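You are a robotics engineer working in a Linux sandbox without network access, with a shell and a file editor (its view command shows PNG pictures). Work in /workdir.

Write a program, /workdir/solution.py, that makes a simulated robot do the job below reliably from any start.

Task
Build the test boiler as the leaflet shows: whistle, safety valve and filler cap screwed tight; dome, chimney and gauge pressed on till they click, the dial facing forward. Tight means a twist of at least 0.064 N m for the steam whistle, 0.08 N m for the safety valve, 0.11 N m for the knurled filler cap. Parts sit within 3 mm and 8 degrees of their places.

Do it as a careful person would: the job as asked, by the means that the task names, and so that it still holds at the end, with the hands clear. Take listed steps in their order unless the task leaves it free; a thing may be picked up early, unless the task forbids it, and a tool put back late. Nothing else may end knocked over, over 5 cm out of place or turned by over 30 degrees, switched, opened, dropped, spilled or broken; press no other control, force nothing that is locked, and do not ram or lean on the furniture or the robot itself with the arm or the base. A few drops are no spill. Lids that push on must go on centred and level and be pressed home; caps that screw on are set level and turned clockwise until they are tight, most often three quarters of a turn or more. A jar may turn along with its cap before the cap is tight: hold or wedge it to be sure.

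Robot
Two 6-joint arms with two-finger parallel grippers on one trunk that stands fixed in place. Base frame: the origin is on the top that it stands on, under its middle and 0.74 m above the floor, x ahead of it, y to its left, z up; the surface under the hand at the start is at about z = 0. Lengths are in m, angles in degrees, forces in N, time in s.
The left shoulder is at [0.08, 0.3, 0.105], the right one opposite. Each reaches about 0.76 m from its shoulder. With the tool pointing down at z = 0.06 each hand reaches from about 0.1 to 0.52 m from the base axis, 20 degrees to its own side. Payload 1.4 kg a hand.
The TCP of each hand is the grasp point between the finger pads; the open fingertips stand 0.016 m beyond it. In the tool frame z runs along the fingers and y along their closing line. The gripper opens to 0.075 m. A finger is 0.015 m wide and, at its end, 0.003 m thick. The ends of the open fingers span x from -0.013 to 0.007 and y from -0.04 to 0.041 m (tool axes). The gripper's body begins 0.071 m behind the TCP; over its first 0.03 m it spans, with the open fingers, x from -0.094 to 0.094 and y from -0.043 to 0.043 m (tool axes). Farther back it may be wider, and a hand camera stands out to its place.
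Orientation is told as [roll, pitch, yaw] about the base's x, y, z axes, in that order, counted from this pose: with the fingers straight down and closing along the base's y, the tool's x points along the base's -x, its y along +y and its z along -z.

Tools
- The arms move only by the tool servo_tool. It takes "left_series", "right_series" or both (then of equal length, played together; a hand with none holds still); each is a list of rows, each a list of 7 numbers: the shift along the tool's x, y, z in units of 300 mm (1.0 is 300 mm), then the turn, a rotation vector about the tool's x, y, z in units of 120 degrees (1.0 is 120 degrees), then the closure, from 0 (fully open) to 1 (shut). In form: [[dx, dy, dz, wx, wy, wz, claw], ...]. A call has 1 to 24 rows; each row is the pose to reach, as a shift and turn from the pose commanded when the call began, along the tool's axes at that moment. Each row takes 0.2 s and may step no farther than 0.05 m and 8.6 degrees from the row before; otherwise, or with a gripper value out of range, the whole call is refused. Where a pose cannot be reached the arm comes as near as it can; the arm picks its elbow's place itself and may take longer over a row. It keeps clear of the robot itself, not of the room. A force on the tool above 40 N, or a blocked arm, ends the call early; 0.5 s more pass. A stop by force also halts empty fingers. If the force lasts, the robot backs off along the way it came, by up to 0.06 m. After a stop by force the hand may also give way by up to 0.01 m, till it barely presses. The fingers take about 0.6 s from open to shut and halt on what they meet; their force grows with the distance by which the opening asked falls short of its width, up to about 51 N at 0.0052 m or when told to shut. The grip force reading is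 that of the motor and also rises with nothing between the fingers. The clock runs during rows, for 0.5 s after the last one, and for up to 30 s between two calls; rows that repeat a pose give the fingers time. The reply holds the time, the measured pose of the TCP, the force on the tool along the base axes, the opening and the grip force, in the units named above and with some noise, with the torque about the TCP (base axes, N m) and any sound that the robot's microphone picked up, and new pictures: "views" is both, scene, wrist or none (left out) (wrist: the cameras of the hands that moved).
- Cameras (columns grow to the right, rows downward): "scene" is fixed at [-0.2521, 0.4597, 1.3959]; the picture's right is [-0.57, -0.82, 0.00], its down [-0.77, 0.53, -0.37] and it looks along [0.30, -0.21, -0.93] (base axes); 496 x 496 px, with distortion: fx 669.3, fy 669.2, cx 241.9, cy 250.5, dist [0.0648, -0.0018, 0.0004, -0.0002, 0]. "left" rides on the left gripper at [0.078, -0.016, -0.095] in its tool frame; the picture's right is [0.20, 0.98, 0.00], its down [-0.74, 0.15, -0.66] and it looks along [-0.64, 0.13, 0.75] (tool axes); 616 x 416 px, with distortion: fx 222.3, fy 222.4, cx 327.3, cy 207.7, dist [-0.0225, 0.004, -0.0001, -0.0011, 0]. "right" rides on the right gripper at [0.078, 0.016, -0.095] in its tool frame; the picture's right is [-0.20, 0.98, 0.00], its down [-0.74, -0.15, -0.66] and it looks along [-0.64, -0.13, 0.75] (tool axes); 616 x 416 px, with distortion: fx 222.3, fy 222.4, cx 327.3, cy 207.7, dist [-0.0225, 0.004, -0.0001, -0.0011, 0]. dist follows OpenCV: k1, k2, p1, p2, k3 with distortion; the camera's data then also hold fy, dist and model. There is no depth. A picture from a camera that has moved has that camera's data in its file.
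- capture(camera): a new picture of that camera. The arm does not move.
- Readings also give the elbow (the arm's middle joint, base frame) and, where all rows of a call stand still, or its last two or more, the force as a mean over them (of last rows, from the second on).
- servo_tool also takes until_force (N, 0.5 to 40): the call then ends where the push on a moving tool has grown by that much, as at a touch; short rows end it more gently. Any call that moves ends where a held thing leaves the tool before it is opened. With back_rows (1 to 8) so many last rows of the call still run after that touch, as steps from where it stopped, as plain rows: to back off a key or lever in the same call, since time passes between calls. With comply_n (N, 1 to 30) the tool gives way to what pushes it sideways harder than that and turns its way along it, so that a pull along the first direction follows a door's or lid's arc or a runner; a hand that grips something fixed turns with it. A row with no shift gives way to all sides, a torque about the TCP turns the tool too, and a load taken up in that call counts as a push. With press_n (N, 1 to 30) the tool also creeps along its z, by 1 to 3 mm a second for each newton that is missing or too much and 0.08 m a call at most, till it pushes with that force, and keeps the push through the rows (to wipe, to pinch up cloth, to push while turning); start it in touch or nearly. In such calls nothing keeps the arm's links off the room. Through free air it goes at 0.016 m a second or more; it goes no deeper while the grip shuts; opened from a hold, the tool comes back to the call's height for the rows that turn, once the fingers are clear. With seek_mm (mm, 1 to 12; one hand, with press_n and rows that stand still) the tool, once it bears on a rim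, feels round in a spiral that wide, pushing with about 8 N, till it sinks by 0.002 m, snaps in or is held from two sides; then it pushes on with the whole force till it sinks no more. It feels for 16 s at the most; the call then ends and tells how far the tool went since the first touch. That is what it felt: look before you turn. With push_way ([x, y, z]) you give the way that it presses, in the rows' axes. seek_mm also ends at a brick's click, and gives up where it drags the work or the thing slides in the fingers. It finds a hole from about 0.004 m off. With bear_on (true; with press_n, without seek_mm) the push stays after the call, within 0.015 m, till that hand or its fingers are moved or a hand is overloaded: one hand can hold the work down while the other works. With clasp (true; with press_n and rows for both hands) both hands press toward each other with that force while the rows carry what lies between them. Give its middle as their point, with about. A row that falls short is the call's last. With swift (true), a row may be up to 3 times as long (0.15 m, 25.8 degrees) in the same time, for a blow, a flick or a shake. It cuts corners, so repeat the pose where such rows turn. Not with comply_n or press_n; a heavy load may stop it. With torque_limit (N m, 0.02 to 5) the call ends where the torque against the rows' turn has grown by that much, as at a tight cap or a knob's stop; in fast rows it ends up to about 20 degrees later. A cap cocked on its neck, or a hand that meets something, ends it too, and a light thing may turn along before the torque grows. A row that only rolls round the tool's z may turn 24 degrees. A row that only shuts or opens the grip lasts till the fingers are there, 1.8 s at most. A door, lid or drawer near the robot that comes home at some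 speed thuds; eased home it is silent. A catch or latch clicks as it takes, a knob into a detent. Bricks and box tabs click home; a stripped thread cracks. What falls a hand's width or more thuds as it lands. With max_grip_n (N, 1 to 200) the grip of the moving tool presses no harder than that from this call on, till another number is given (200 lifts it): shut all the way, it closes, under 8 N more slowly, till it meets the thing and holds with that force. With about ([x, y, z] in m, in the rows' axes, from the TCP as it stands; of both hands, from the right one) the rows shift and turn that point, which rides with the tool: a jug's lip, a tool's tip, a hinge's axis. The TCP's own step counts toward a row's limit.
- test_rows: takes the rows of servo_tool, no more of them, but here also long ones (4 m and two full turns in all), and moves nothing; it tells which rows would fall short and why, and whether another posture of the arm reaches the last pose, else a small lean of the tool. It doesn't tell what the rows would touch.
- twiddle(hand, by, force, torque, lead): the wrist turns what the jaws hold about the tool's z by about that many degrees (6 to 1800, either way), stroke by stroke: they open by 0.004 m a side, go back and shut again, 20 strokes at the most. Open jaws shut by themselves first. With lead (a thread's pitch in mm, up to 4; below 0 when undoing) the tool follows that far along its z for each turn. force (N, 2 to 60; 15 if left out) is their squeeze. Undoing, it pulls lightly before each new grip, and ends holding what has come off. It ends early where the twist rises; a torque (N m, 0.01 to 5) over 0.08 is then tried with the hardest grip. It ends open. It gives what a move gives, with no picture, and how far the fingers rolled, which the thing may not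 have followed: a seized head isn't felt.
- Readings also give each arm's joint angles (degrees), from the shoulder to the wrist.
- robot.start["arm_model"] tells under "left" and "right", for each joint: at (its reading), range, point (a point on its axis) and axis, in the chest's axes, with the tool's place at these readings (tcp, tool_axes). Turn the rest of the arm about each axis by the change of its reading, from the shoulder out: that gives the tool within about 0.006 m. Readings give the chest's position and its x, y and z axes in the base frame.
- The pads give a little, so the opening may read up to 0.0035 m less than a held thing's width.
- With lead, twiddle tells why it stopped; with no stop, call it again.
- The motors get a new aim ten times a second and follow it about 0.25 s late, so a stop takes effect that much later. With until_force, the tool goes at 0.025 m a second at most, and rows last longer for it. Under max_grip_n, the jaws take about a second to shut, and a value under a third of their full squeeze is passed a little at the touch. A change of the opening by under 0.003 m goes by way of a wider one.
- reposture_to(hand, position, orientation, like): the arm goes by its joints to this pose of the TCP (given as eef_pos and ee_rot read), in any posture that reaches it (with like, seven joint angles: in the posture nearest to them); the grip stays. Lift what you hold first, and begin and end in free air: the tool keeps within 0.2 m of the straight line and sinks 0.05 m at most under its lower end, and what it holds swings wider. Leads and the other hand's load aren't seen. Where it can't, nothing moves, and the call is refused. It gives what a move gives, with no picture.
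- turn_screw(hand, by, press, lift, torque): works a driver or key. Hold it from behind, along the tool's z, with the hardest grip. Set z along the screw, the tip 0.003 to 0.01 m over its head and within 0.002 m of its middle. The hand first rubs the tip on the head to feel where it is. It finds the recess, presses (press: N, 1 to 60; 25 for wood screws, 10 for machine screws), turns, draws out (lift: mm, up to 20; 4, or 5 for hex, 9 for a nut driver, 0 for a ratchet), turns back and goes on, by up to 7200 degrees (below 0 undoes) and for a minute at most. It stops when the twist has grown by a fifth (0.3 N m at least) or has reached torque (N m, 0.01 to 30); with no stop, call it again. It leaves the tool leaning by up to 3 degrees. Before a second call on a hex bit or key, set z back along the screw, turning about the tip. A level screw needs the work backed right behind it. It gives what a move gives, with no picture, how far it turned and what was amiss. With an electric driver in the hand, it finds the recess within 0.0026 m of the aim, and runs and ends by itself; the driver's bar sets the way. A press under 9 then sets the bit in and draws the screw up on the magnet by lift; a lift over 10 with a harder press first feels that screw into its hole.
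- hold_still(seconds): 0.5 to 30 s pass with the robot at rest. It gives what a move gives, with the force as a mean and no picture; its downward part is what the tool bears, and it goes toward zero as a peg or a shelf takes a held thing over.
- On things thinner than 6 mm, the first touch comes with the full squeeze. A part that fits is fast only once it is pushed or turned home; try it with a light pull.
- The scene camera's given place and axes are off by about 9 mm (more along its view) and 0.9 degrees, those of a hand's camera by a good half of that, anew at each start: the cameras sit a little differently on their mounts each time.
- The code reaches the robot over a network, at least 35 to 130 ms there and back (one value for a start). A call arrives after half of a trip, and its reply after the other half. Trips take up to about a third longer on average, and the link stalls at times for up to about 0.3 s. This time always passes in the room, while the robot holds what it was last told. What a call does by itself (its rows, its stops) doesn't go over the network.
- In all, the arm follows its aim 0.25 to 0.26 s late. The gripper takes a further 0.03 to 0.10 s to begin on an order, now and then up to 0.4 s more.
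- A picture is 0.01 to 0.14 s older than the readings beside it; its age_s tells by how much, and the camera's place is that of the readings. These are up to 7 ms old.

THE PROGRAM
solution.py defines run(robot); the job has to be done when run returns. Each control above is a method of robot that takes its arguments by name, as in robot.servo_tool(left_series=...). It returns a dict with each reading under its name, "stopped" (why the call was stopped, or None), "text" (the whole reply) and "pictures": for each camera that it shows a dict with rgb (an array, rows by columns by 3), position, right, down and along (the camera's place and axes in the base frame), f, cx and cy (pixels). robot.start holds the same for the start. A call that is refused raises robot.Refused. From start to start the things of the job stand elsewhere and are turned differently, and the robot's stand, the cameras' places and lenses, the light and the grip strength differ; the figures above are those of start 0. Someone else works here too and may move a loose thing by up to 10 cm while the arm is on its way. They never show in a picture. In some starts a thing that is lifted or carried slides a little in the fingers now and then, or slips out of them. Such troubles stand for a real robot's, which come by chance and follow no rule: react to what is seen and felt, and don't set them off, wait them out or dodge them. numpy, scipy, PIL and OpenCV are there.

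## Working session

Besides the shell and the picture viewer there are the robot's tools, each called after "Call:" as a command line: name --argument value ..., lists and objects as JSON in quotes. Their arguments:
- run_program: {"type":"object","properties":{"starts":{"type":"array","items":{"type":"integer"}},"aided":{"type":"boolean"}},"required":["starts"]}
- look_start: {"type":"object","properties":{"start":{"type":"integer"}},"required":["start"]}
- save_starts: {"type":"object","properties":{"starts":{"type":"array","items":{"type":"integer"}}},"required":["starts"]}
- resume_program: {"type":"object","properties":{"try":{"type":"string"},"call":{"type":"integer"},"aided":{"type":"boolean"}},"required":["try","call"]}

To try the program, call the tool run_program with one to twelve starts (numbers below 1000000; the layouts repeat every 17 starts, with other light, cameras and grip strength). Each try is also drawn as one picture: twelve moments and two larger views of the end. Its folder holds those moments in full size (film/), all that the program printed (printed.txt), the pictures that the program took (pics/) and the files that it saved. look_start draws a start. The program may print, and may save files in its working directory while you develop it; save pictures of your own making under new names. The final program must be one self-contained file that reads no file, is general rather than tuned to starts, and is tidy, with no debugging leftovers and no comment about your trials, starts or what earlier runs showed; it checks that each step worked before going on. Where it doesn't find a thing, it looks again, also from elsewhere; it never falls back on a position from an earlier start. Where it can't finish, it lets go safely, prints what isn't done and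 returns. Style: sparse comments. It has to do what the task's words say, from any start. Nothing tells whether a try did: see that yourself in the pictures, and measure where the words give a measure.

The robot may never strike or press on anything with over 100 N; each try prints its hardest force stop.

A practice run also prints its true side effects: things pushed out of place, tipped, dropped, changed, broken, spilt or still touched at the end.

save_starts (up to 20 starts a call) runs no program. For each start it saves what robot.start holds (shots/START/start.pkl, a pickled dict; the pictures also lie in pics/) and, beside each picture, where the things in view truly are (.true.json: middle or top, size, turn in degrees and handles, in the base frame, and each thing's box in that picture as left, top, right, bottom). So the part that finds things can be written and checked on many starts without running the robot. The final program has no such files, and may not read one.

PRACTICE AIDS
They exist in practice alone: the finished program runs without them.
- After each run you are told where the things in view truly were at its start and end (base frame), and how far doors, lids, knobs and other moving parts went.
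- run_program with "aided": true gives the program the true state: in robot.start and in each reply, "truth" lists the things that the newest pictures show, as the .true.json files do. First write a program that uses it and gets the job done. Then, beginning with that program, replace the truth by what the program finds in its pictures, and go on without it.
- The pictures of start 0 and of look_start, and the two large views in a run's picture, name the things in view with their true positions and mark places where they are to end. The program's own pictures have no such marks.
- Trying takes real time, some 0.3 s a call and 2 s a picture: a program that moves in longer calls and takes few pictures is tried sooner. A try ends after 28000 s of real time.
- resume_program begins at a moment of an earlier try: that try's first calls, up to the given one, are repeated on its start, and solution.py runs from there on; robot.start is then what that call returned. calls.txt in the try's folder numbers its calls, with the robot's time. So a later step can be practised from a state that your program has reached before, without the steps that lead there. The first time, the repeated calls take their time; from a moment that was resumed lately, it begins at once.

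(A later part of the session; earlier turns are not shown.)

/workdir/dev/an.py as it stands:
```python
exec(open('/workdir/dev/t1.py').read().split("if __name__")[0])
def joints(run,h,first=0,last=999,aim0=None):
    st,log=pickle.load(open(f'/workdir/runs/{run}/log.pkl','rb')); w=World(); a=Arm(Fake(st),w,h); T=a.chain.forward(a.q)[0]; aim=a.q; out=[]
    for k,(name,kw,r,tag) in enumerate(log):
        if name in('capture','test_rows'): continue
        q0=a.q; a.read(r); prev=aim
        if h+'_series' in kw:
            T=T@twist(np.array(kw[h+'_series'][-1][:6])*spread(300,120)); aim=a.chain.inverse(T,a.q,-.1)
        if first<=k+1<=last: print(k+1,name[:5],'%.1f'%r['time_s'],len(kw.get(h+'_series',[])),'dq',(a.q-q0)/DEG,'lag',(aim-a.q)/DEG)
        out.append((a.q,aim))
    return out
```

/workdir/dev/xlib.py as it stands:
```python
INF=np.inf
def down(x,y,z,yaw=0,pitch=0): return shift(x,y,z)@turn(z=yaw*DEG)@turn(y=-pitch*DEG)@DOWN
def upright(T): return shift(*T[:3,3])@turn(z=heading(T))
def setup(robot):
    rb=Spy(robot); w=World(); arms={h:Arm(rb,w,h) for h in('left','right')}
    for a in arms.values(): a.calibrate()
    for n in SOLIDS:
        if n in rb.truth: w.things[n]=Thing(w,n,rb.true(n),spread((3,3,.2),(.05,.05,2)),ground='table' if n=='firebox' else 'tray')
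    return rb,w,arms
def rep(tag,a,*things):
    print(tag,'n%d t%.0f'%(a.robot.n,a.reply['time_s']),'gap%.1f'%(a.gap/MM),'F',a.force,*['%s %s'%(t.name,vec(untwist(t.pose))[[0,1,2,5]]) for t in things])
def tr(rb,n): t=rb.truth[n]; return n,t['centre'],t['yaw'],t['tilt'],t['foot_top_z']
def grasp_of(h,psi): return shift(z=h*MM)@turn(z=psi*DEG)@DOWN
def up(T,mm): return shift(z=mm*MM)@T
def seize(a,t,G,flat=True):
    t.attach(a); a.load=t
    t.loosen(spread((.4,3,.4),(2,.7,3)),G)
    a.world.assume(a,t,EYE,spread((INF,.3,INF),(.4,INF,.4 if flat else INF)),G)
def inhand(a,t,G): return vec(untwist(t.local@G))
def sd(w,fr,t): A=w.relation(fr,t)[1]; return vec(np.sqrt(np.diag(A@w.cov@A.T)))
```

```bash
cd /workdir; cat src/h_step.py
```

```text
# ---------------------------------------------------------------- one part, from where it stands to its seat

# Where to try next after landing on the rim, along the tool's x and y: the camera is least sure along x.
PROBES = np.array([(0, 0), (0, 0), (1, 0), (-1, 0), (0, 1), (0, -1), (1.9, .6), (-1.9, -.6), (.6, -1.9), (-.6, 1.9),
                   (1.5, -1.4), (-1.5, 1.4)]) * MM
SLIDE = spread((4, .15, 4.5), (.3, 4.5, .5))
SHOVE = spread((8, 8, .3), (.1, .1, 8))
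SHOULDER, PRESS = np.eye(6)[1], 16


class Step:
    def __init__(self, job, part, plan, stopover):
        self.job, self.world, self.part, self.stopover = job, job.world, part, stopover
        self.thing, self.base = job.things[part.name], job.things[part.base]
        self.arm, self.grasp, self.contact, self.spin = plan.arm, plan.grasp, plan.contact, plan.spin
        self.side, self.width = plan.side, plan.side.width
        self.righting, self.reviewed, self.turned = self.thing.fallen, False, 0.
        self.home = stopover if self.righting else job.homes[part.name]

    def seat(self):
        return self.base.pose @ self.part.seat @ turn(z=self.spin)

    def target(self, height, aside=(0, 0)):
        """The tool's pose that puts the held thing this high over its seat."""
        tool = above(self.seat(), height) @ inv(self.thing.local)
        return shift(*(level(tool)[:2, :2] @ aside)) @ tool

    def offset(self):
        return between(self.seat(), self.thing.pose)

    def photograph(self):
        """Takes a picture; the first one at a place also shows whether anything there has been moved."""
        self.arm.look()
        if not self.reviewed:
            self.reviewed = True
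            self.job.review(self.arm.view)

    def look(self):
        self.photograph()
        fits = [self.world.spot(self.arm.view, thing) for thing in (*self.job.works, self.thing)]
        dbg(self, 'look', fs(fits), 'off', vec(self.offset()), tru(self), 'hand', vec(untwist(self.thing.local @ self.grasp)) if self.arm.load else '')  #DBG
        if fits[0].shown > .6 and not any(fit.good for fit in fits[:-1]):
            self.job.works[0].lost = True
            raise Trouble('the firebox is not where it was')
        if self.arm.load and not fits[-1].good:
            raise Trouble(f'the {self.part.name} has shifted in the fingers')
        return fits

    def approach(self, goal, look):
        """Enters a tight place by the way that leads out of it, correcting by sight."""
        arm, start = self.arm, goal()
        q = arm.posture(start, DEG)
        if q is None or arm.own_room(q) < 0:
            raise Trouble(f'the {arm.name} arm cannot reach its goal')
        space = Space(arm, arm.gap, arm.load)
        way, q = space.exit(start, q)
        self.job.travel(arm, q)
        for stretch in (way[-2:2:-1], way[2::-1]):
            if stretch:
                look()
                arm.move(*(goal() @ inv(start) @ T for T in stretch))

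    # ---- taking

    def taking(self):
        return (self.thing.pose if self.righting else level(self.thing.pose)) @ self.grasp

    def sight(self):
        self.photograph()
        before = self.thing.pose
        fit = self.world.spot(self.arm.view, self.thing)
        dbg(self, 'sight', fs([fit]), vec(between(self.arm.pose, self.taking())), tru(self))  #DBG
        self.thing.lost = not fit.good
        if not fit.good or fit.jolted and norm((self.thing.pose - before)[:2, 3]) > 6 * MM:
            raise Trouble(f'the {self.part.name} is not where it was')

    def fetch(self):
        arm, thing = self.arm, self.thing
        arm.grip(opening_for(self.width))
        thing.jolt = doubts(SHOVE, pose(thing.pose[:3, :3].T, thing.shape.bounds.mean(0)))
        self.approach(self.taking, self.sight)
        self.sight()
        if self.part.torque and not self.righting:
            self.orient()
        if arm.miss(self.taking()) > 1.5 * MM:
            arm.settle(self.taking(), 1.5 * MM)
            self.sight()
        arm.grip(0, self.part.force)
        if abs(arm.gap - self.width) > 5 * MM:
            arm.grip(opening_for(self.width))
            thing.lost = True
            raise Trouble(f'the {self.part.name} is not between the fingers')
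        if thing.parent is None and not self.righting:
            self.home = level(thing.pose)
        thing.attach(arm)
        arm.load, arm.held, thing.jolt = thing, arm.gap, None
        thing.loosen(np.where(self.side.play < ANY, spread(3, 2.5), spread(.3, .5)), self.contact)
        self.world.assume(arm, thing, inv(self.grasp) @ self.contact, self.side.play, self.contact)
        fits = arm.look(thing)
        dbg(self, 'held', fs(fits), vec(untwist(thing.local @ self.grasp)), tru(self), 'swell %.3f' % thing.swell.value)  #DBG
        thing.jolt = doubts(SLIDE + spread(0, (0 if self.side.rights else 2, 0, 0)), self.contact)
        thing.steady, self.reviewed = True, False
        arm.push = np.array([0, 0, self.part.weight])
        self.job.leave(arm)
        fits = arm.look(thing)
        dbg(self, 'lifted', fs(fits), vec(untwist(thing.local @ self.grasp)), tru(self))  #DBG
        if fits[0].jolted:
            self.job.leave(arm)

    def orient(self):
        before = self.thing.local
        self.arm.orient(self.thing)
        change = inv(self.thing.local) @ before
        self.grasp, self.contact = change @ self.grasp, change @ self.contact
        self.spin -= heading(change)

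    def release(self, parent, opening):
        arm, thing = self.arm, self.thing
        thing.attach(parent)
        thing.loosen(spread(.5, .7))
        thing.jolt, thing.steady, arm.load = doubts(spread(3, 3)), False, None
        if arm.push.any():
            arm.push = np.zeros(3)
            arm.drive([arm.q], free=False)
        arm.grip(min(opening, FULL_GAP))

    def let_go(self):
        self.release(self.base, self.width + self.part.release)
        self.thing.ground = 'wood'

    def put_back(self):
        arm, thing = self.arm, self.thing
        self.job.leave(arm)
        self.approach(lambda: above(self.home, 5 * MM) @ inv(thing.local), lambda: arm.look(thing))
        arm.push = np.zeros(3)
        arm.move(above(self.home, -3 * MM) @ inv(thing.local), pace=.1, free=False)
        self.release(None, opening_for(self.width))
        thing.forget(self.home, spread((4, 4, 1), (.1, .1, 4)))
        thing.ground, thing.lost = 'tray', self.righting

    def fix(self):
        """Takes in that the part sits in its seat."""
        self.thing.jolt = None
        self.thing.forget(self.part.seat @ turn(z=self.spin), spread((.4, .4, .15), (.1, .1, .2)), self.base)

    # ---- finding the seat

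    def bring(self):
        self.approach(lambda: self.target(self.part.depth + 6 * MM), self.look)
        self.look()
        if Space(self.arm, self.arm.gap, without=[self.thing]).room_at(self.target(0)) < 0:
            raise Trouble(f'the hand has no room to set the {self.part.name}')

    def align(self, joints, within):
        """Brings the held thing to where these joint angles would have it."""
        arm = self.arm
        for _ in range(3):
            if arm.miss(arm.bent(joints(), np.zeros(6))[0]) > 3 * MM:
                arm.follow([joints()], free=False)
            arm.dither(joints())
            self.look()
            off = between(self.thing.pose, arm.bent(joints(), np.zeros(6))[0] @ self.thing.local)
            dbg(self, 'align', vec(off))  #DBG
            if norm(off[:2]) < within:
                return

    def lever(self, q):
        """How far the held thing rises as the shoulder turns."""
        T, J = self.arm.bent(q, self.arm.slack)
        return T[2, :3] @ (J[:3, 1] + np.cross(J[3:, 1], self.thing.local[:3, 3]))

    def dip(self, aside, over, within):
        """Lowers the part on to the seat's rim by the shoulder alone, so that no other joint's friction turns it aside."""
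        arm, lever = self.arm, self.lever

        def joints(height):
            q = arm.need(self.target(self.part.depth, aside))
            return q + SHOULDER * height / lever(q)

        self.align(lambda: joints(over), within)
        fall = joints(-5.5 * MM - 3 * lever(arm.q) ** 2 / STIFFNESS[1]) - joints(max(over, self.offset()[2] - self.part.depth))
        arm.drive([arm.q + fall * k / 6 for k in range(1, 7)], free=False)
        dbg(self, 'dipped', np.array(aside) / MM, vec(self.offset()), arm.reply[arm.name + '_eef_pos'], arm.heard)  #DBG
        arm.look()  #DBG
        dbg(self, 'true', tru(self))  #DBG
        return self.offset()[2] - self.part.depth

    def lift(self, height):
        arm, rise = self.arm, height - self.offset()[2]
        if arm.solve(above(arm.pose, rise), arm.q) is None:
            arm.drive([arm.q + SHOULDER * rise / self.lever(arm.q)], free=False)
        else:
            arm.move(above(arm.pose, rise), pace=.2, free=False)

    def touch_rim(self, give):
        """Takes in that the part stands on the rim: the touch tells the depth that one camera cannot."""
        self.thing.loosen_depth(self.arm.camera)
        rim = above(self.part.seat @ turn(z=self.spin), self.part.depth - give)
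        self.world.assume(self.base, self.thing, rim, spread((ANY, ANY, .4), ANY))
        dbg(self, 'sounded', vec(self.offset()), tru(self))  #DBG

    def sound(self):
        """Stands the part on the rim beside its seat, and tells the joint angles there."""
        for _ in range(2):
            felt = self.dip(np.array([4, 4] if self.part.foot else [0, 4.5]) * MM, 5 * MM, 1.2 * MM)
            self.touch_rim(.5 * MM)
            touch = self.arm.q
            self.lift(self.part.depth + 4 * MM)
            if abs(felt) < 4 * MM:
                break
        return touch

    def sunk(self, touch):
        """How far the held thing is below where it was at these joint angles."""
        return (self.arm.bent(touch, self.arm.slack)[0] @ self.thing.local)[2, 3] - self.thing.pose[2, 3]

    def enter(self):
        """Lowers the fitting till it sinks farther than where it stood on the top of its stud."""
        self.bring()
        touches = [self.sound()]
        for aside in PROBES:
            self.dip(aside, 3 * MM, .4 * MM)
            dbg(self, 'sunk', np.array([self.sunk(t) for t in touches]) / MM)  #DBG
            if max(map(self.sunk, touches)) > .45 * self.part.free:
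                return
            touches.append(self.arm.q)
            self.lift(self.part.depth + 3 * MM)
        raise Trouble(f'the {self.part.name} does not go on its stud')

    # ---- parts that lie in their seats

    def tipped(self, corner, roll, pitch, height, inside):
        """The tool's pose with one corner of the foot lowest, at these fractions of the lips' height and the leeway."""
        foot = self.part.foot
        pivot = shift(*corner * foot.half)
        tilt = pivot @ turn(x=-corner[1] * roll * DEG) @ turn(y=corner[0] * pitch * foot.pitch * DEG) @ inv(pivot)
        return self.seat() @ shift(*(-corner * inside * foot.leeway), height * self.part.depth) @ tilt @ inv(self.thing.local)

    def tip_in(self):
        """Puts a corner in first and slides it to the lips, which then guide the rest."""
        arm, space = self.arm, Space(self.arm, self.arm.gap, without=[self.thing])
        ways = [(np.array([x, y]), roll) for x in (1, -1) for y in (1, -1) for roll in (10, 7)]
        corner, roll = max(ways, key=lambda way: way[1] * ease(space, [self.tipped(*way, 1, z, 1) for z in (.3, 2.3)], 6 * MM))
        dbg(self, 'corner', corner, roll)  #DBG
        if self.part.weight:
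            self.approach(lambda: self.tipped(corner, roll, 1, 2, 1), self.look)
        else:
            arm.move(self.tipped(corner, roll, 1, 1.6, 1), pace=.4, free=False)
        self.look()
        arm.move(*(self.tipped(corner, roll, 1, z, 1) for z in (1.3, .4)), pace=.1, free=False)
        dbg(self, 'corner in', vec(self.offset()))  #DBG
        arm.move(*(self.tipped(corner, roll, pitch, .4, (-1, 1)) for pitch in (1, 0)), pace=.07, free=False)
        dbg(self, 'edge in', vec(self.offset()))  #DBG
        arm.move(self.tipped(corner, roll, 0, .4, (0, -.8)), pace=.07, free=False)
        dbg(self, 'side', vec(self.offset()))  #DBG
        arm.push[:2] = self.part.weight / 2 * corner[1] * self.seat()[:2, 1]
        arm.move(*(self.tipped(corner, 0, 0, z, (0, -.4)) for z in (.3, -.15)), pace=.1, free=False)
        dbg(self, 'level', vec(self.offset()))  #DBG
        arm.push[:2] = 0
        arm.move(self.target(-1.5 * MM), pace=.1, free=False)

    def lies_home(self):
        off = self.offset()
        return (abs(off[:2]) < self.part.foot.leeway + 2 * MM).all() and \
            off[2] + abs(off[[4, 3]]) @ self.part.foot.half < .65 * self.part.depth

    def lay(self):
        for _ in range(3):
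            if not self.part.weight:
                self.bring()
                self.sound()
            self.tip_in()
            self.look()
            if self.lies_home():
                break
            self.lift(self.part.depth + 6 * MM)
        else:
            raise Trouble(f'the {self.part.name} does not go into its seat')
        self.let_go()
        self.job.leave(self.arm)
        self.fix()
        self.thing.jolt = doubts(spread(3, 4))
        fit = self.look()[-1]
        if not fit.good or fit.jolted and not self.lies_home():
            self.thing.lost = not fit.good
            raise Trouble(f'the {self.part.name} does not lie in its seat')
        self.thing.jolt = None

    # ---- fittings that screw on

    def astride(self, yaw):
        """The tool's pose around the fitting as it stands on its stud."""
        return self.base.pose @ self.part.seat @ shift(z=self.proud()) @ turn(z=yaw) @ self.grasp

    def proud(self):
        return max(self.part.thread - self.turned * self.part.lead, 0)

    def sweep(self, margin):
        """The ends of the widest stroke that leaves the hand this much room, or as much as it has at the start."""
        arm, space = self.arm, Space(self.arm, self.width + self.part.release, without=[self.thing])

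        def room(yaw):
            goals = [above(self.astride(yaw), height - self.proud()) for height in (0, 5 * MM)]
            joints = [arm.posture(goal, 3 * DEG) for goal in goals]
            if any(q is None for q in joints):
                return -np.inf
            return min(*map(space.room_at, goals), *(arm.own_room(q) - SELF_MARGIN for q in joints))

        ends, margin = [self.spin, self.spin], min(margin, room(self.spin) - .5 * MM)
        for _ in range(14 * (margin > -5 * MM)):
            for k, step in enumerate((-10 * DEG, 10 * DEG)):
                if ends[1] - ends[0] < 155 * DEG and room(ends[k] + 1.5 * step) > margin:
                    ends[k] += step
        return ends

    def plan_strokes(self, margin):
        """Picks the grasp for turning, upright unless a lean gives far wider strokes, and tells their ends."""
        ways = []
        for lean in (0, -10, -20):
            self.grasp = self.part.grasp(self.contact, lean)
            ends = self.sweep(margin)
            if np.ptp(ends) > 25 * DEG:
                ways.append((np.ptp(ends) + 5 * lean * DEG, lean, ends))
        if not ways:
            raise Trouble(f'the hand has no room to turn the {self.part.name}')
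        _, lean, ends = max(ways)
        self.grasp = self.part.grasp(self.contact, lean)
        dbg(self, 'strokes', [(w[1], round(np.ptp(w[2]) / DEG)) for w in ways])  #DBG
        return ends

    def stroke(self, angle):
        """Turns the fitting clockwise about its stud and tells the twist that is left at the end."""
        axis, start = self.base.pose @ self.part.seat, self.arm.pose
        turns = np.linspace(0, -angle, int(angle / (7.5 * DEG)) + 2)[1:]
        self.arm.move(*(axis @ shift(z=t * self.part.lead) @ turn(z=t) @ inv(axis) @ start for t in turns), pace=1.3, free=False)
        self.turned += angle
        return self.arm.moment[2]

    def tighten(self, low, high):
        """Turns stroke by stroke, till the fingers have twice slipped on it with ample twist."""
        arm, yaw, twists, firm = self.arm, self.spin, [], 0
        dbg(self, 'sweep', round(low / DEG), round(yaw / DEG), round(high / DEG))  #DBG
        while firm < 2:
            if self.turned > 2 * TURNS * 2 * np.pi:
                raise Trouble(f'the {self.part.name} does not come tight')
            if not arm.load:
                self.thing.local = self.part.seat @ shift(z=self.proud())
                wanted = 0 if firm else TURNS * 2 * np.pi - self.turned
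                start, yaw = yaw, min(low + max(wanted, 0) + 45 * DEG, high)
                arm.move(*map(self.astride, np.linspace(start, yaw, int(abs(yaw - start) / (7.5 * DEG)) + 2)[1:]), pace=1.3)
                if len(twists) in (0, 1, 2, 5):
                    fits = arm.look(*self.job.works)
                    dbg(self, 'back', fs(fits), vec(between(arm.pose, self.astride(yaw))), tru(self))  #DBG
                arm.settle(self.astride(yaw), 2 * MM)
                arm.grip(0, self.part.force)
                if abs(arm.gap - self.width) > 5 * MM:
                    arm.grip(self.width + self.part.release)
                    self.thing.lost = True
                    raise Trouble(f'the {self.part.name} has come off its stud')
            twists.append(self.stroke(yaw - low))
            yaw = low
            tight = twists[-1] - min(np.median(twists[:5]), .08) > 1.35 * self.part.torque
            firm = firm + 1 if tight and self.turned > (TURNS - .2) * 2 * np.pi else 0
            dbg(self, 'stroke', round(self.turned / DEG), arm.moment, ((arm.aim - arm.q) / DEG).round(2)[5], firm, extra(arm.reply))  #DBG
            self.let_go() if arm.load else arm.grip(self.width + self.part.release)

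    def screw(self):
        arm = self.arm
        self.enter()
        arm.move(self.target(self.part.thread - 1.5 * MM), pace=.06, free=False)
        ends = self.plan_strokes(6 * MM)
        if norm(untwist(self.thing.local @ self.grasp) / spread(4, 6)) > 1 or self.spin - ends[0] < 15 * DEG:
            self.let_go()
        for margin in (9 * MM, 12 * MM, None):
            try:
                self.tighten(*ends)
                break
            except (Stopped, Slipped):
                self.let_go() if arm.load else arm.grip(self.width + self.part.release)
                self.job.leave(arm)
                if margin is None:
                    raise Hopeless(f'the {self.part.name} cannot be turned home')
                self.approach(lambda: self.astride(self.spin), lambda: arm.look(*self.job.works))
                ends = self.plan_strokes(margin)
        if 'crack' in arm.heard:
            raise Hopeless(f'the thread of the {self.part.name} is stripped')
        self.fix()
        self.job.leave(arm)

    # ---- fittings that click on

    def clicked(self):
        sounds = [sound for sound in self.arm.heard if sound in ('snap', 'click', 'pop')]
        return bool(sounds) and sounds[-1] != 'pop'

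    def press(self):
        arm = self.arm
        self.bring()
        arm.heard.clear()
        for k, aside in enumerate(PROBES * (1.2 if self.part.name == 'gauge' else 1.8)):
            self.dip(aside, 3 * MM, .7 * MM)
            for _ in range(3):
                height, home = self.offset()[2], self.clicked()
                arm.bear_down(PRESS)
                dbg(self, 'press', vec(self.offset()), arm.moment, arm.heard)  #DBG
                missed = self.offset()[2] < -6 * MM
                if home or missed or height - self.offset()[2] < MM:
                    break
            arm.relax()
            if self.clicked():
                break
            if missed:
                self.job.works[0].lost = True
                raise Trouble(f'the {self.part.name} has met no stud')
            if k < 2 and self.offset()[2] > .45 * self.part.depth:
                self.touch_rim(.8 * MM)
            self.lift(self.part.depth + 3 * MM)
        else:
            raise Trouble(f'the {self.part.name} does not click')
        self.let_go()
        self.fix()
        self.job.leave(arm)
        self.thing.loosen(spread(0, (0, 0, 4)))
        self.look()
        if not self.clicked() or self.thing.period and abs(self.offset()[5]) > 6 * DEG:
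            raise Trouble(f'the {self.part.name} does not sit as it should')

    def carry_out(self):
        """Tells whether the part is now in its seat, and not just at a stopover."""
        self.fetch()
        if self.stopover is not None:
            self.home = self.stopover
            self.put_back()
            self.job.recover()
            return False
        save(self.arm.robot, (self.job, self), self.thing.name + '_held')  #DBG
        if self.part.torque:
            self.screw()
        elif self.part.clicks:
            self.press()
        else:
            self.lay()
        self.arm.look()  #DBG
        truly(self.arm.robot, self.thing.name, self.base.name)  #DBG
        return True
```

```bash
cd /workdir; cat dev/harness.py dev/drops.py dev/f109.py dev/d.sh build.sh dev/sv.py
```

```text
# ---- dev harness
import pickle, time, sys
np.set_printoptions(suppress=True,linewidth=200,precision=2)
NAMES={'ceramic burner':'burner','copper boiler barrel':'barrel','steam whistle':'whistle','safety valve':'valve','knurled filler cap':'cap','brass steam dome':'dome','black chimney':'chimney','pressure gauge':'gauge','boiler firebox':'firebox','boiler leaflet':'leaflet'}
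def vec(v): return (np.asarray(v)/spread(1,1)).round(2)
def slim(r,dt):
    r=dict(r,real=dt)
    if r.get('pictures'): r['pictures']={k:dict(p,rgb=cv2.imencode('.jpg',p['rgb'],[cv2.IMWRITE_JPEG_QUALITY,97,cv2.IMWRITE_JPEG_SAMPLING_FACTOR,cv2.IMWRITE_JPEG_SAMPLING_FACTOR_444])[1]) for k,p in r['pictures'].items()}
    return r
def fat(r):
    if r.get('pictures'): r=dict(r,pictures={k:dict(p,rgb=cv2.imdecode(p['rgb'],1) if p['rgb'].ndim<3 else p['rgb']) for k,p in r['pictures'].items()})
    return r
class Spy:
    def __init__(s,robot):
        s.robot=robot; s.start=robot.start; s.Refused=robot.Refused; s.n=0; s.log=[]; s.truth={}; s.note(robot.start); s.tag=''
    def note(s,r):
        for t in r.get('truth') or []:
            s.truth[NAMES.get(t['name'],t['name'])]=t
    def __getattr__(s,k):
        if k.startswith('__'): raise AttributeError(k)
        f=getattr(s.robot,k)
        def call(**kw):
            t0=time.time(); r=f(**kw); s.n+=1; s.note(r); s.log.append((k,kw,slim(r,time.time()-t0),s.tag)); return r
        return call
    def true(s,name):
        t=s.truth[name]; return shift(*t['centre'][:2],t['foot_top_z'][0])@turn(z=t['yaw']*DEG)
    def dump(s): pickle.dump((s.start,s.log),open('log.pkl','wb')); pickle.dump(SEEN,open('seen.pkl','wb'))
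def overlay(arm,name=None,s=3,crop=None,gamma=.7):
    pic=arm.view.picture; view=inv(arm.camera.pose); items=[(t.shape,view@t.pose) for t in arm.world.things.values()]+[(arm.fingers(),inv(arm.camera.local))]
    im=cv2.resize((255*(pic.rgb[...,::-1]/255.)**gamma).astype(np.uint8),None,fx=s,fy=s,interpolation=cv2.INTER_CUBIC)
    for k,(m,T) in enumerate(items):
        o=Outline(pic,m,T,items[:k]+items[k+1:])
        for p in ((o.pixels[::2]+.5)*s-.5).round().astype(int): im[p[1]:p[1]+1+(s>3),p[0]:p[0]+1+(s>3)]=(0,255,0)
    if crop: im=im[crop[2]*s:crop[3]*s,crop[0]*s:crop[1]*s]
    if name: cv2.imwrite(name+'.png',im)
    return im
def fs(fits): return ' '.join('[%.2f n%d s%.1f%s]'%(f.score,f.count,getattr(f,'surprise',-1),(' g%.2f'%f.gain if hasattr(f,'gain') else '')+(' JOLT' if f.jolted else '')+('' if f.good else ' BAD')) for f in fits)
class _P(pickle.Pickler):
    def persistent_id(s,o): return 'spy' if isinstance(o,Spy) else None
class _U(pickle.Unpickler):
    def persistent_load(s,k): return s.spy
def _classes():
    import types
    m=sys.modules.setdefault('solmod',types.ModuleType('solmod'))
    for k,v in list(globals().items()):
        if isinstance(v,type) and v.__module__ in (globals().get('__name__'),'builtins','solmod') and v.__name__==k and k not in ('Spy','_P','_U','Fake','Rb','P','Playback'):
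            v.__module__='solmod'; setattr(m,k,v)
def save(spy,state,name):
    flush()
    try: _classes(); _P(open(name+'.ck','wb')).dump((state,spy.n,spy.truth)); LINES.append('checkpoint %s call %d'%(name,spy.n))
    except Exception as e: LINES.append('no checkpoint %r'%e)
def load(spy,path):
    _classes(); u=_U(open(path,'rb')); u.spy=spy; state,spy.n,spy.truth=u.load(); return state
LINES=[]
def dbg(who,*a):
    arm=who if isinstance(who,Arm) else getattr(who,'arm',None)
    head='n%d t%.0f %s g%.1f F%s'%(arm.robot.n,arm.reply['time_s'],arm.name[0],arm.gap/MM,arm.force.round().astype(int)) if arm else ''
    LINES.append(' '.join(map(str,(head,)+a)))
    if arm: arm.robot.tag=a[0]
def flush(): open('dbg.txt','w').write('\n'.join(LINES)+'\n')
def truly(rb,*ns): dbg(None,'TRUE',*['%s %s yaw %s tilt %s z %s |'%(n,rb.truth[n]['centre'],rb.truth[n]['yaw'],rb.truth[n]['tilt'],rb.truth[n]['foot_top_z']) for n in ns if n in rb.truth])
def aided_things(rb,job):
    w=job.world
    for n in SOLIDS:
        if n in rb.truth: w.things[n]=Thing(w,n,rb.true(n),spread((3,3,.2),(.05,.05,2)),ground='table' if n in('firebox','leaflet') else 'tray')
    job.works=[w.things['firebox']]
def aided_job(robot):
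    rb=Spy(robot); job=Job(rb); aided_things(rb,job)
    return rb,job
def tru(s):
    rb=s.arm.robot; t=rb.truth.get(s.thing.name); b=rb.truth.get('firebox')
    if not t or not b: return ''
    B=shift(*b['centre'][:2],0)@turn(z=b['yaw']*DEG); seat=B@(PARTS[1].seat if s.part.base=='barrel' else EYE)@s.part.seat@turn(z=s.spin); mid=s.thing.shape.bounds.mean(0)
    est=apply(s.thing.pose,mid)
    if norm(est-apply(seat,mid))<.06: est=apply(seat@inv(s.seat()),est)
    return 'err%s tilt%d'%(((est-t['centre'])/MM).round(1),t['tilt'])
def extra(r):
    return [l for l in r['text'].split('\n') if not l.startswith(('left_','right_','chest','time_s','left joints','right joints','head pan','stops so far'))]
def whereabouts(t,lie=None): return '%s%s yaw %d tilt %d'%('' if lie is None else 'L%d '%round(untwist(lie.T)[3]/DEG) if lie.fallen else 'U ',(apply(t.pose,t.shape.bounds.mean(0))/MM).round().astype(int),np.arctan2(t.pose[1,0],t.pose[0,0])/DEG,np.arccos(np.clip(t.pose[2,2],-1,1))/DEG)
TRACE=[]
SEEN=[]
_spot=World.spot
def _rec_spot(self,v,thing,*args,**kw):
    fit=_spot(self,v,thing,*args,**kw); camera=v.camera; view=inv(camera.pose); a=camera.parent
    if a is not None and hasattr(a.robot,'n'):
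        SEEN.append(dict(n=a.robot.n,arm=a.name,name=thing.name,T=fit.T,score=fit.score,cam=camera.pose,local=camera.local,gap=a.gap,q=a.q,slack=a.slack,ground=thing.ground,swell=thing.swell.value,
            held=isinstance(thing.parent,Arm),poses={t.name:view@t.pose for t in self.things.values()},parents={t.name:t.parent and t.parent.name for t in self.things.values()}))
    return fit
World.spot=_rec_spot
#END HARNESS

# ---- dev: open the fingers on purpose during a carry, then exercise the recovery
ARMED={}
_ga=Spy.__getattr__
def _dropping(s,k):
    f=_ga(s,k)
    if k!='servo_tool': return f
    def call(**kw):
        arm=ARMED.get('arm')
        if arm is None or not arm.load or not arm.load.steady: return f(**kw)
        key=arm.name+'_series'; rows=kw[key]
        if ARMED['rows']>=len(rows): ARMED['rows']-=len(rows); return f(**kw)
        n=min(ARMED['rows'],20); ARMED.clear(); claw=max(0.,1-(arm.held+.012)/FULL_GAP)
        rows=(rows+rows[-1:]*3)[:n+3]; rows=rows[:n]+[r[:6]+[claw] for r in rows[n:]]
        f(**{key:rows}); r=dict(f(**{key:[[0.]*6+[claw]]*2})); r['stopped']='the held thing left the tool'; return r
    return call
Spy.__getattr__=_dropping
def told(rb,name):
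    t=rb.truth[name]; return '%s yaw %s tilt %s z %s'%((np.array(t['centre'])/MM).round().astype(int),t['yaw'],t['tilt'],t['foot_top_z'])
def run(robot):
    robot=Spy(robot); job=Job(robot); job.survey(); rng=np.random.default_rng(int(abs(job.arms[0].camera.local[0,3])*1e9))
    parts=[PARTS[k] for k in rng.permutation([0,0,2,3,4,5,6,7])]; parts=list(dict.fromkeys(parts))[:4]
    for part in parts:
        thing=job.things[part.name]
        try:
            plan=choose(job.arms,part,thing.pose,thing.pose); job.step=Step(job,part,plan,None); arm=plan.arm
            ARMED.update(arm=arm,rows=int(rng.integers(5,19))); dbg(arm,'DROPTEST',part.name,ARMED['rows'])
            try:
                job.step.fetch()
                for reach in (.2,.25,.3,.35):
                    q=arm.posture(arm.stance(bearing(arm,job.works[0].pose),reach,.17,15*DEG))
                    if q is not None and Space(arm,arm.gap,arm.load).end(q)[1]>.02: job.travel(arm,q); break
                ARMED['rows']=0; arm.send([arm.aim]*3)
            except Slipped: job.drop()
            job.leave(arm); save(robot,(job,None),part.name+'_dropped')
            try: job.recover()
            finally: dbg(arm,'FOUND',part.name,'lost' if thing.lost else whereabouts(thing),'TRUE',told(robot,part.name)); print(LINES[-1])
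            for k in range(6):
                if not thing.fallen: break
                try:
                    job.step=s=job.plan(part); a=thing.pose@s.grasp; g=s.stopover@s.grasp
                    dbg(s,'RIGHT',part.name,'lean %d>%d roll %d'%(np.arccos(-a[2,2])/DEG,np.arccos(-g[2,2])/DEG,np.arctan2(s.stopover[2,1],s.stopover[2,2])/DEG))
                    s.carry_out()
                except Trouble as trouble:
                    print(trouble); dbg(job.working,'TROUBLE',trouble)
                    if isinstance(trouble,Slipped): job.drop()
                    job.recover()
                dbg(job.working,'NOW',part.name,whereabouts(thing),'TRUE',told(robot,part.name)); print(LINES[-1])
        except Exception as e:
            print('FAILED',part.name,repr(e)); dbg(None,'FAILED',part.name,repr(e),__import__('traceback').format_exc()[-400:] if not isinstance(e,(Trouble,Hopeless)) else '')
            ARMED.clear(); arm=job.working
            if arm.load: job.drop()
            thing.forget(shift(*robot.truth[part.name]['centre'][:2],.004),spread(1,1)); thing.lost=False
        flush()
    job.finish(); robot.dump(); flush()
exec(open('/workdir/dev/sv.py').read())
run='033_start109'; st,log,S=runlog(run)
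spy=Spy(Fake(st)); job,_=load(spy,f'/workdir/runs/{run}/surveyed.ck'); w=job.world; arm=job.arms[1]; th=job.things['burner']
views=[]; r0=None
for n,(k,kw,r,tag) in enumerate(log,1):
    if k=='servo_tool': r0=r
    if k=='capture' and 47<n<66:
        arm.read(r0); views.append(View(arm.camera,picture(run,n),[(arm.fingers(),inv(arm.camera.local))])); w.spot(views[-1],job.works[0])
th.lost=True
for m in (2,3,5):
    b=w.snapshot(); t=time.time(); LINES.clear(); ok=w.find(th,views[:m],around(th,.3),5,.25); print(m,ok,whereabouts(th),'%.0fs'%(time.time()-t)); print('\n'.join(sorted(LINES,key=lambda l:-float(l.split('ev ')[1].split()[0]))[:5])); w.restore(b)
#!/bin/bash
# d.sh RUN FROM_PATTERN TO_PATTERN [exclude]
sed -e 's/  */ /g; s/\[ /[/g' /workdir/runs/$1/dbg.txt | sed -n "/$2/,/$3/p" | grep -v -E "${4:-travelled|align|checkpoint}" | cut -c1-${W:-175}
#!/bin/bash
# usage: build.sh [dev tail files...]; without arguments: the final program (no #DBG lines)
cd /workdir
if [ $# -eq 0 ]; then cat src/[a-z]_*.py | grep -v '#DBG' > solution.py; else cat src/[a-z]_*.py "$@" > solution.py; fi
python3 -m py_compile solution.py; rm -rf __pycache__
# seen viewer: pictures of a run with the filter's poses as recorded in seen.pkl
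exec(open('/workdir/dev/sfit.py').read())
_L={}
def runlog(run):
    if run not in _L:
        _L.clear(); st,log=pickle.load(open(f'/workdir/runs/{run}/log.pkl','rb')); S={}
        for s in pickle.load(open(f'/workdir/runs/{run}/seen.pkl','rb')): S.setdefault(s['n'],[]).append(s)
        _L[run]=st,log,S
    return _L[run]
def picture(run,n):
    st,log,S=runlog(run); k,kw,r,tag=log[n-1]; p=Picture(fat(r)['pictures'][kw['camera']]); p.hidden[305:]=kw['camera']!='scene'; return p
def show(run,n,s=3,crop=(0,616,0,310),dots=True,gamma=.7):
    st,log,S=runlog(run); pic=picture(run,n)
    im=cv2.resize((255*(pic.rgb[...,::-1]/255.)**gamma).astype(np.uint8),None,fx=s,fy=s,interpolation=cv2.INTER_CUBIC)
    if dots and n in S:
        v=S[n][-1]; items=[(SHAPES[k],T) for k,T in v['poses'].items()]+[(Shape(finger_solids(v['gap']/MM)),inv(v['local']))]
        fit={w['name']:w['T'] for w in S[n]}
        for k,(name,(m,T)) in enumerate(zip(list(v['poses'])+['f'],items)):
            o=Outline(pic,m,fit.get(name,T),items[:k]+items[k+1:])
            for p in ((o.pixels[::2]+.5)*s-.5).round().astype(int): im[p[1]:p[1]+1+(s>3),p[0]:p[0]+1+(s>3)]=(0,255,0)
    return im[crop[2]*s:crop[3]*s,crop[0]*s:crop[1]*s]
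```

```bash
cd /workdir; cat dev/ed.py; sed -n 1,40p dev/sfit.py | cut -c1-220; ls runs | grep 034; ls runs/034_start102; for s in 102 106 117; do echo == $s; grep -E "DROPTEST|FOUND|NOW|FAILED|checkpoint" runs/034_start$s/dbg.txt | cut -c1-190; done
```

```text
def sub(f,a,b):
    f='/workdir/'+f; s=open(f).read(); assert s.count(a)==1,(f,a,s.count(a)); open(f,'w').write(s.replace(a,b))
def cut(f,a,b,new):
    f='/workdir/'+f; s=open(f).read(); assert s.count(a)==1,(f,a,s.count(a)); i=s.index(a); j=s.index(b,i+1) if b else len(s); open(f,'w').write(s[:i]+new+s[j:])
exec(open('/workdir/dev/an.py').read())
class P(dict):
    __getattr__=dict.__getitem__
def sfit(build,p0,views,free=None,widths=(2,1.5,1,.8,.7,.7),sd=2.):
    """views: dict(pic,T,ground,others,[prior sd6],[arg]); pose per view free"""
    p=dict(p0); free=list(p0 if free is None else free); nf=len(free)
    for width in widths:
        terms=[]; cache={}
        for v in views:
            a=v.get('arg',())
            if a not in cache:
                m=Shape(build(P(p),*a)); cache[a]=m,[(Shape(build(P({**p,k:p[k]+1e-3}),*a),m.counts).points-m.points)/1e-3 for k in free]
            m,dX=cache[a]; v['shape']=m; v.setdefault('T0',v['T'])
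            o=Outline(v['pic'],m,v['T'],v.get('others',()),v['ground']); at,w=o.peaks(int(2*width+2))
            Js=np.stack([((v['pic'].project(apply(v['T'],o.points+d[o.index]*1e-2))-o.pixels)*o.across).sum(1)/1e-2 for d in dX],1)
            terms.append((at,w,np.c_[Js,np.einsum('nij,ni->nj',o.flow(),o.across)]))
        N=nf+6*len(views); x=np.zeros(N)
        pw=np.concatenate([[1/sd**2]*nf]+[1/v.get('prior',spread(10,3))**2 for v in views]); x0=np.concatenate([[p[k]-p0[k] for k in free]]+[between(v['T0'],v['T']) for v in views])
        for it in range(5):
            H=np.diag(pw); b=-pw*x0
            for j,(at,w,J) in enumerate(terms):
                ix=np.r_[:nf,nf+6*j:nf+6*j+6]; r,hit=pull(at,w,J@x[ix],width); k=hit/(hit+.15)*.3/min(width,2)**2
                H[np.ix_(ix,ix)]+=J.T@(J*k[:,None]); b[ix]+=J.T@(k*r); views[j]['score']=hit.mean()
            x=np.linalg.solve(H,b)
        for j,k in enumerate(free): p[k]+=x[j]
        for j,v in enumerate(views): v['T']=v['T']@twist(x[nf+6*j:nf+6*j+6])
    err=np.sqrt(np.diag(np.linalg.inv(H))[:nf])
    print(', '.join('%s=%.2f'%(k,p[k])+('(%.1f)'%e if e>.25 else '') for k,e in zip(free,err))); print('scores',np.array([v['score'] for v in views]))
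    return p
def draw(v,s=4,pad=10,gamma=.7,dots=True):
    pic=v['pic']; o=Outline(pic,v['shape'],v['T'],v.get('others',()),v['ground'])
    im=cv2.resize((255*(pic.rgb[...,::-1]/255.)**gamma).astype(np.uint8),None,fx=s,fy=s,interpolation=cv2.INTER_CUBIC)
    if dots:
        for p in ((o.pixels[::2]+.5)*s-.5).round().astype(int): im[p[1]:p[1]+2,p[0]:p[0]+2]=(0,255,0)
    lo=np.maximum(o.pixels.min(0)-pad,0).astype(int)*s; hi=(o.pixels.max(0)+pad).astype(int)*s
    return im[lo[1]:hi[1],lo[0]:hi[0]]
def replay(run,fn,state=None):
    """feeds a log's readings and pictures to a fresh filter; fn(arm,k,tag,world,truth) at each picture"""
    st,log=pickle.load(open(f'/workdir/runs/{run}/log.pkl','rb')); rb,w,arms=state or setup(Fake(st))
    for k,(name,kw,r,tag) in enumerate(log):
034_start102
034_start103
034_start106
034_start112
034_start114
034_start117
burner_dropped.ck
calls.txt
cap_dropped.ck
dbg.txt
film
film.png
gauge_dropped.ck
log.pkl
pics
printed.txt
seen.pkl
solution.py
valve_dropped.ck
== 102
n29 t17 l g75.0 F[ 1 -2 -2] DROPTEST burner 16
checkpoint burner_dropped call 50
n54 t101 l g47.8 F[-1  0  2] FOUND burner [474 481  18] yaw 15 tilt 99 TRUE [117 464  12] yaw -98.0 tilt 180 z [0.004, 0.02]
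 FAILED burner Hopeless('the burner is not to be found') 
n86 t244 r g74.9 F[ 0 -2 -2] DROPTEST valve 17
checkpoint valve_dropped call 107
n114 t315 r g31.1 F[1 2 1] FOUND valve [111 -71  11] yaw 171 tilt 90 TRUE [113 -74  12] yaw 81.0 tilt 92 z [0.003, 0.02]
 FAILED valve TypeError("can't multiply sequence by non-int of type 'numpy.bool'") hing, views[-5:], around(thing, .3), 4, .25):
n156 t406 r g31.1 F[0 0 1] DROPTEST cap 7
checkpoint cap_dropped call 171
n175 t438 r g38.0 F[-1 -2 -2] FOUND cap [ 131 -151   14] yaw -10 tilt 0 TRUE [ 132 -151   14] yaw -95.0 tilt 0 z [0.004, 0.023]
n175 t402 l g32.4 F[ 1 -2 -2] DROPTEST gauge 18
checkpoint gauge_dropped call 201
n243 t649 l g29.1 F[ 0 -1 -2] FOUND gauge lost TRUE [231 -64  13] yaw -79.0 tilt 92 z [0.0, 0.025]
 FAILED gauge Hopeless('the gauge is not to be found') 
== 106
n56 t97 r g74.8 F[-2 -2 -2] DROPTEST cap 12
checkpoint cap_dropped call 73
n77 t143 r g38.3 F[ 0 -2 -2] FOUND cap [ 143 -161   14] yaw 37 tilt 0 TRUE [ 138 -161   14] yaw -83.0 tilt 0 z [0.004, 0.023]
n77 t143 r g38.3 F[ 0 -2 -2] DROPTEST valve 5
checkpoint valve_dropped call 93
n97 t186 r g30.7 F[-1  0 -2] FOUND valve [143 -97  17] yaw 62 tilt 15 TRUE [ 137 -104   20] yaw -91.0 tilt 0 z [0.004, 0.036]
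 FAILED valve TypeError("can't multiply sequence by non-int of type 'numpy.bool'") hing, views[-5:], around(thing, .3), 4, .25):
n131 t247 l g32.5 F[ 0  4 -4] DROPTEST burner 14
checkpoint burner_dropped call 152
n156 t295 l g47.3 F[0 0 1] FOUND burner [474 451  21] yaw -49 tilt 147 TRUE [114 551  12] yaw 78.0 tilt 0 z [0.004, 0.02]
 FAILED burner Hopeless('the burner has fallen where no arm can set it up') 
n156 t203 r g30.7 F[-1  1 -3] DROPTEST dome 18
checkpoint dome_dropped call 176
n213 t468 r g47.0 F[ 0  1 -3] FOUND dome [239 -91  19] yaw -34 tilt 89 TRUE [238 -91  19] yaw -32.0 tilt 93 z [-0.002, 0.04]
 FAILED dome TypeError("can't multiply sequence by non-int of type 'numpy.bool'") hing, views[-5:], around(thing, .3), 4, .25):
== 117
n30 t31 r g75.0 F[ 0 -2 -2] DROPTEST chimney 13
checkpoint chimney_dropped call 48
n52 t94 r g38.9 F[-3  1 -3] FOUND chimney [ 310 -475   15] yaw 76 tilt 85 TRUE [ 316 -478   14] yaw -106.0 tilt 91 z [-0.007, 0.034]
 FAILED chimney TypeError("can't multiply sequence by non-int of type 'numpy.bool'") hing, views[-5:], around(thing, .3), 4, .25):
n86 t160 r g39.6 F[-1  0  1] DROPTEST gauge 16
checkpoint gauge_dropped call 103
n147 t346 r g29.1 F[ 0 -1 -2] FOUND gauge lost TRUE [ 308 -520   14] yaw -13.0 tilt 73 z [-0.008, 0.036]
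 FAILED gauge Hopeless('the gauge is not to be found') 
n147 t346 r g29.1 F[ 0 -1 -2] DROPTEST cap 17
checkpoint cap_dropped call 168
n201 t592 r g38.1 F[-1 -2 -3] FOUND cap [ 344 -465   13] yaw 63 tilt 96 TRUE [ 343 -468   11] yaw -124.0 tilt 85 z [-0.005, 0.026]
 FAILED cap TypeError("can't multiply sequence by non-int of type 'numpy.bool'") hing, views[-5:], around(thing, .3), 4, .25):
n232 t691 r g38.7 F[-1  0 -2] DROPTEST burner 18
checkpoint burner_dropped call 254
n290 t922 r g47.3 F[ 0  0 -1] FOUND burner [461  85  22] yaw -127 tilt 157 TRUE [18 67  8] yaw -140.0 tilt 180 z [0.0, 0.016]
n312 t1173 l g72.1 F[ 4 -1  3] NOW burner [472  85  21] yaw 48 tilt 153 TRUE [18 67  8] yaw -140.0 tilt 180 z [0.0, 0.016]
 FAILED burner Hopeless('the burner has fallen where no arm can set it up') 
```

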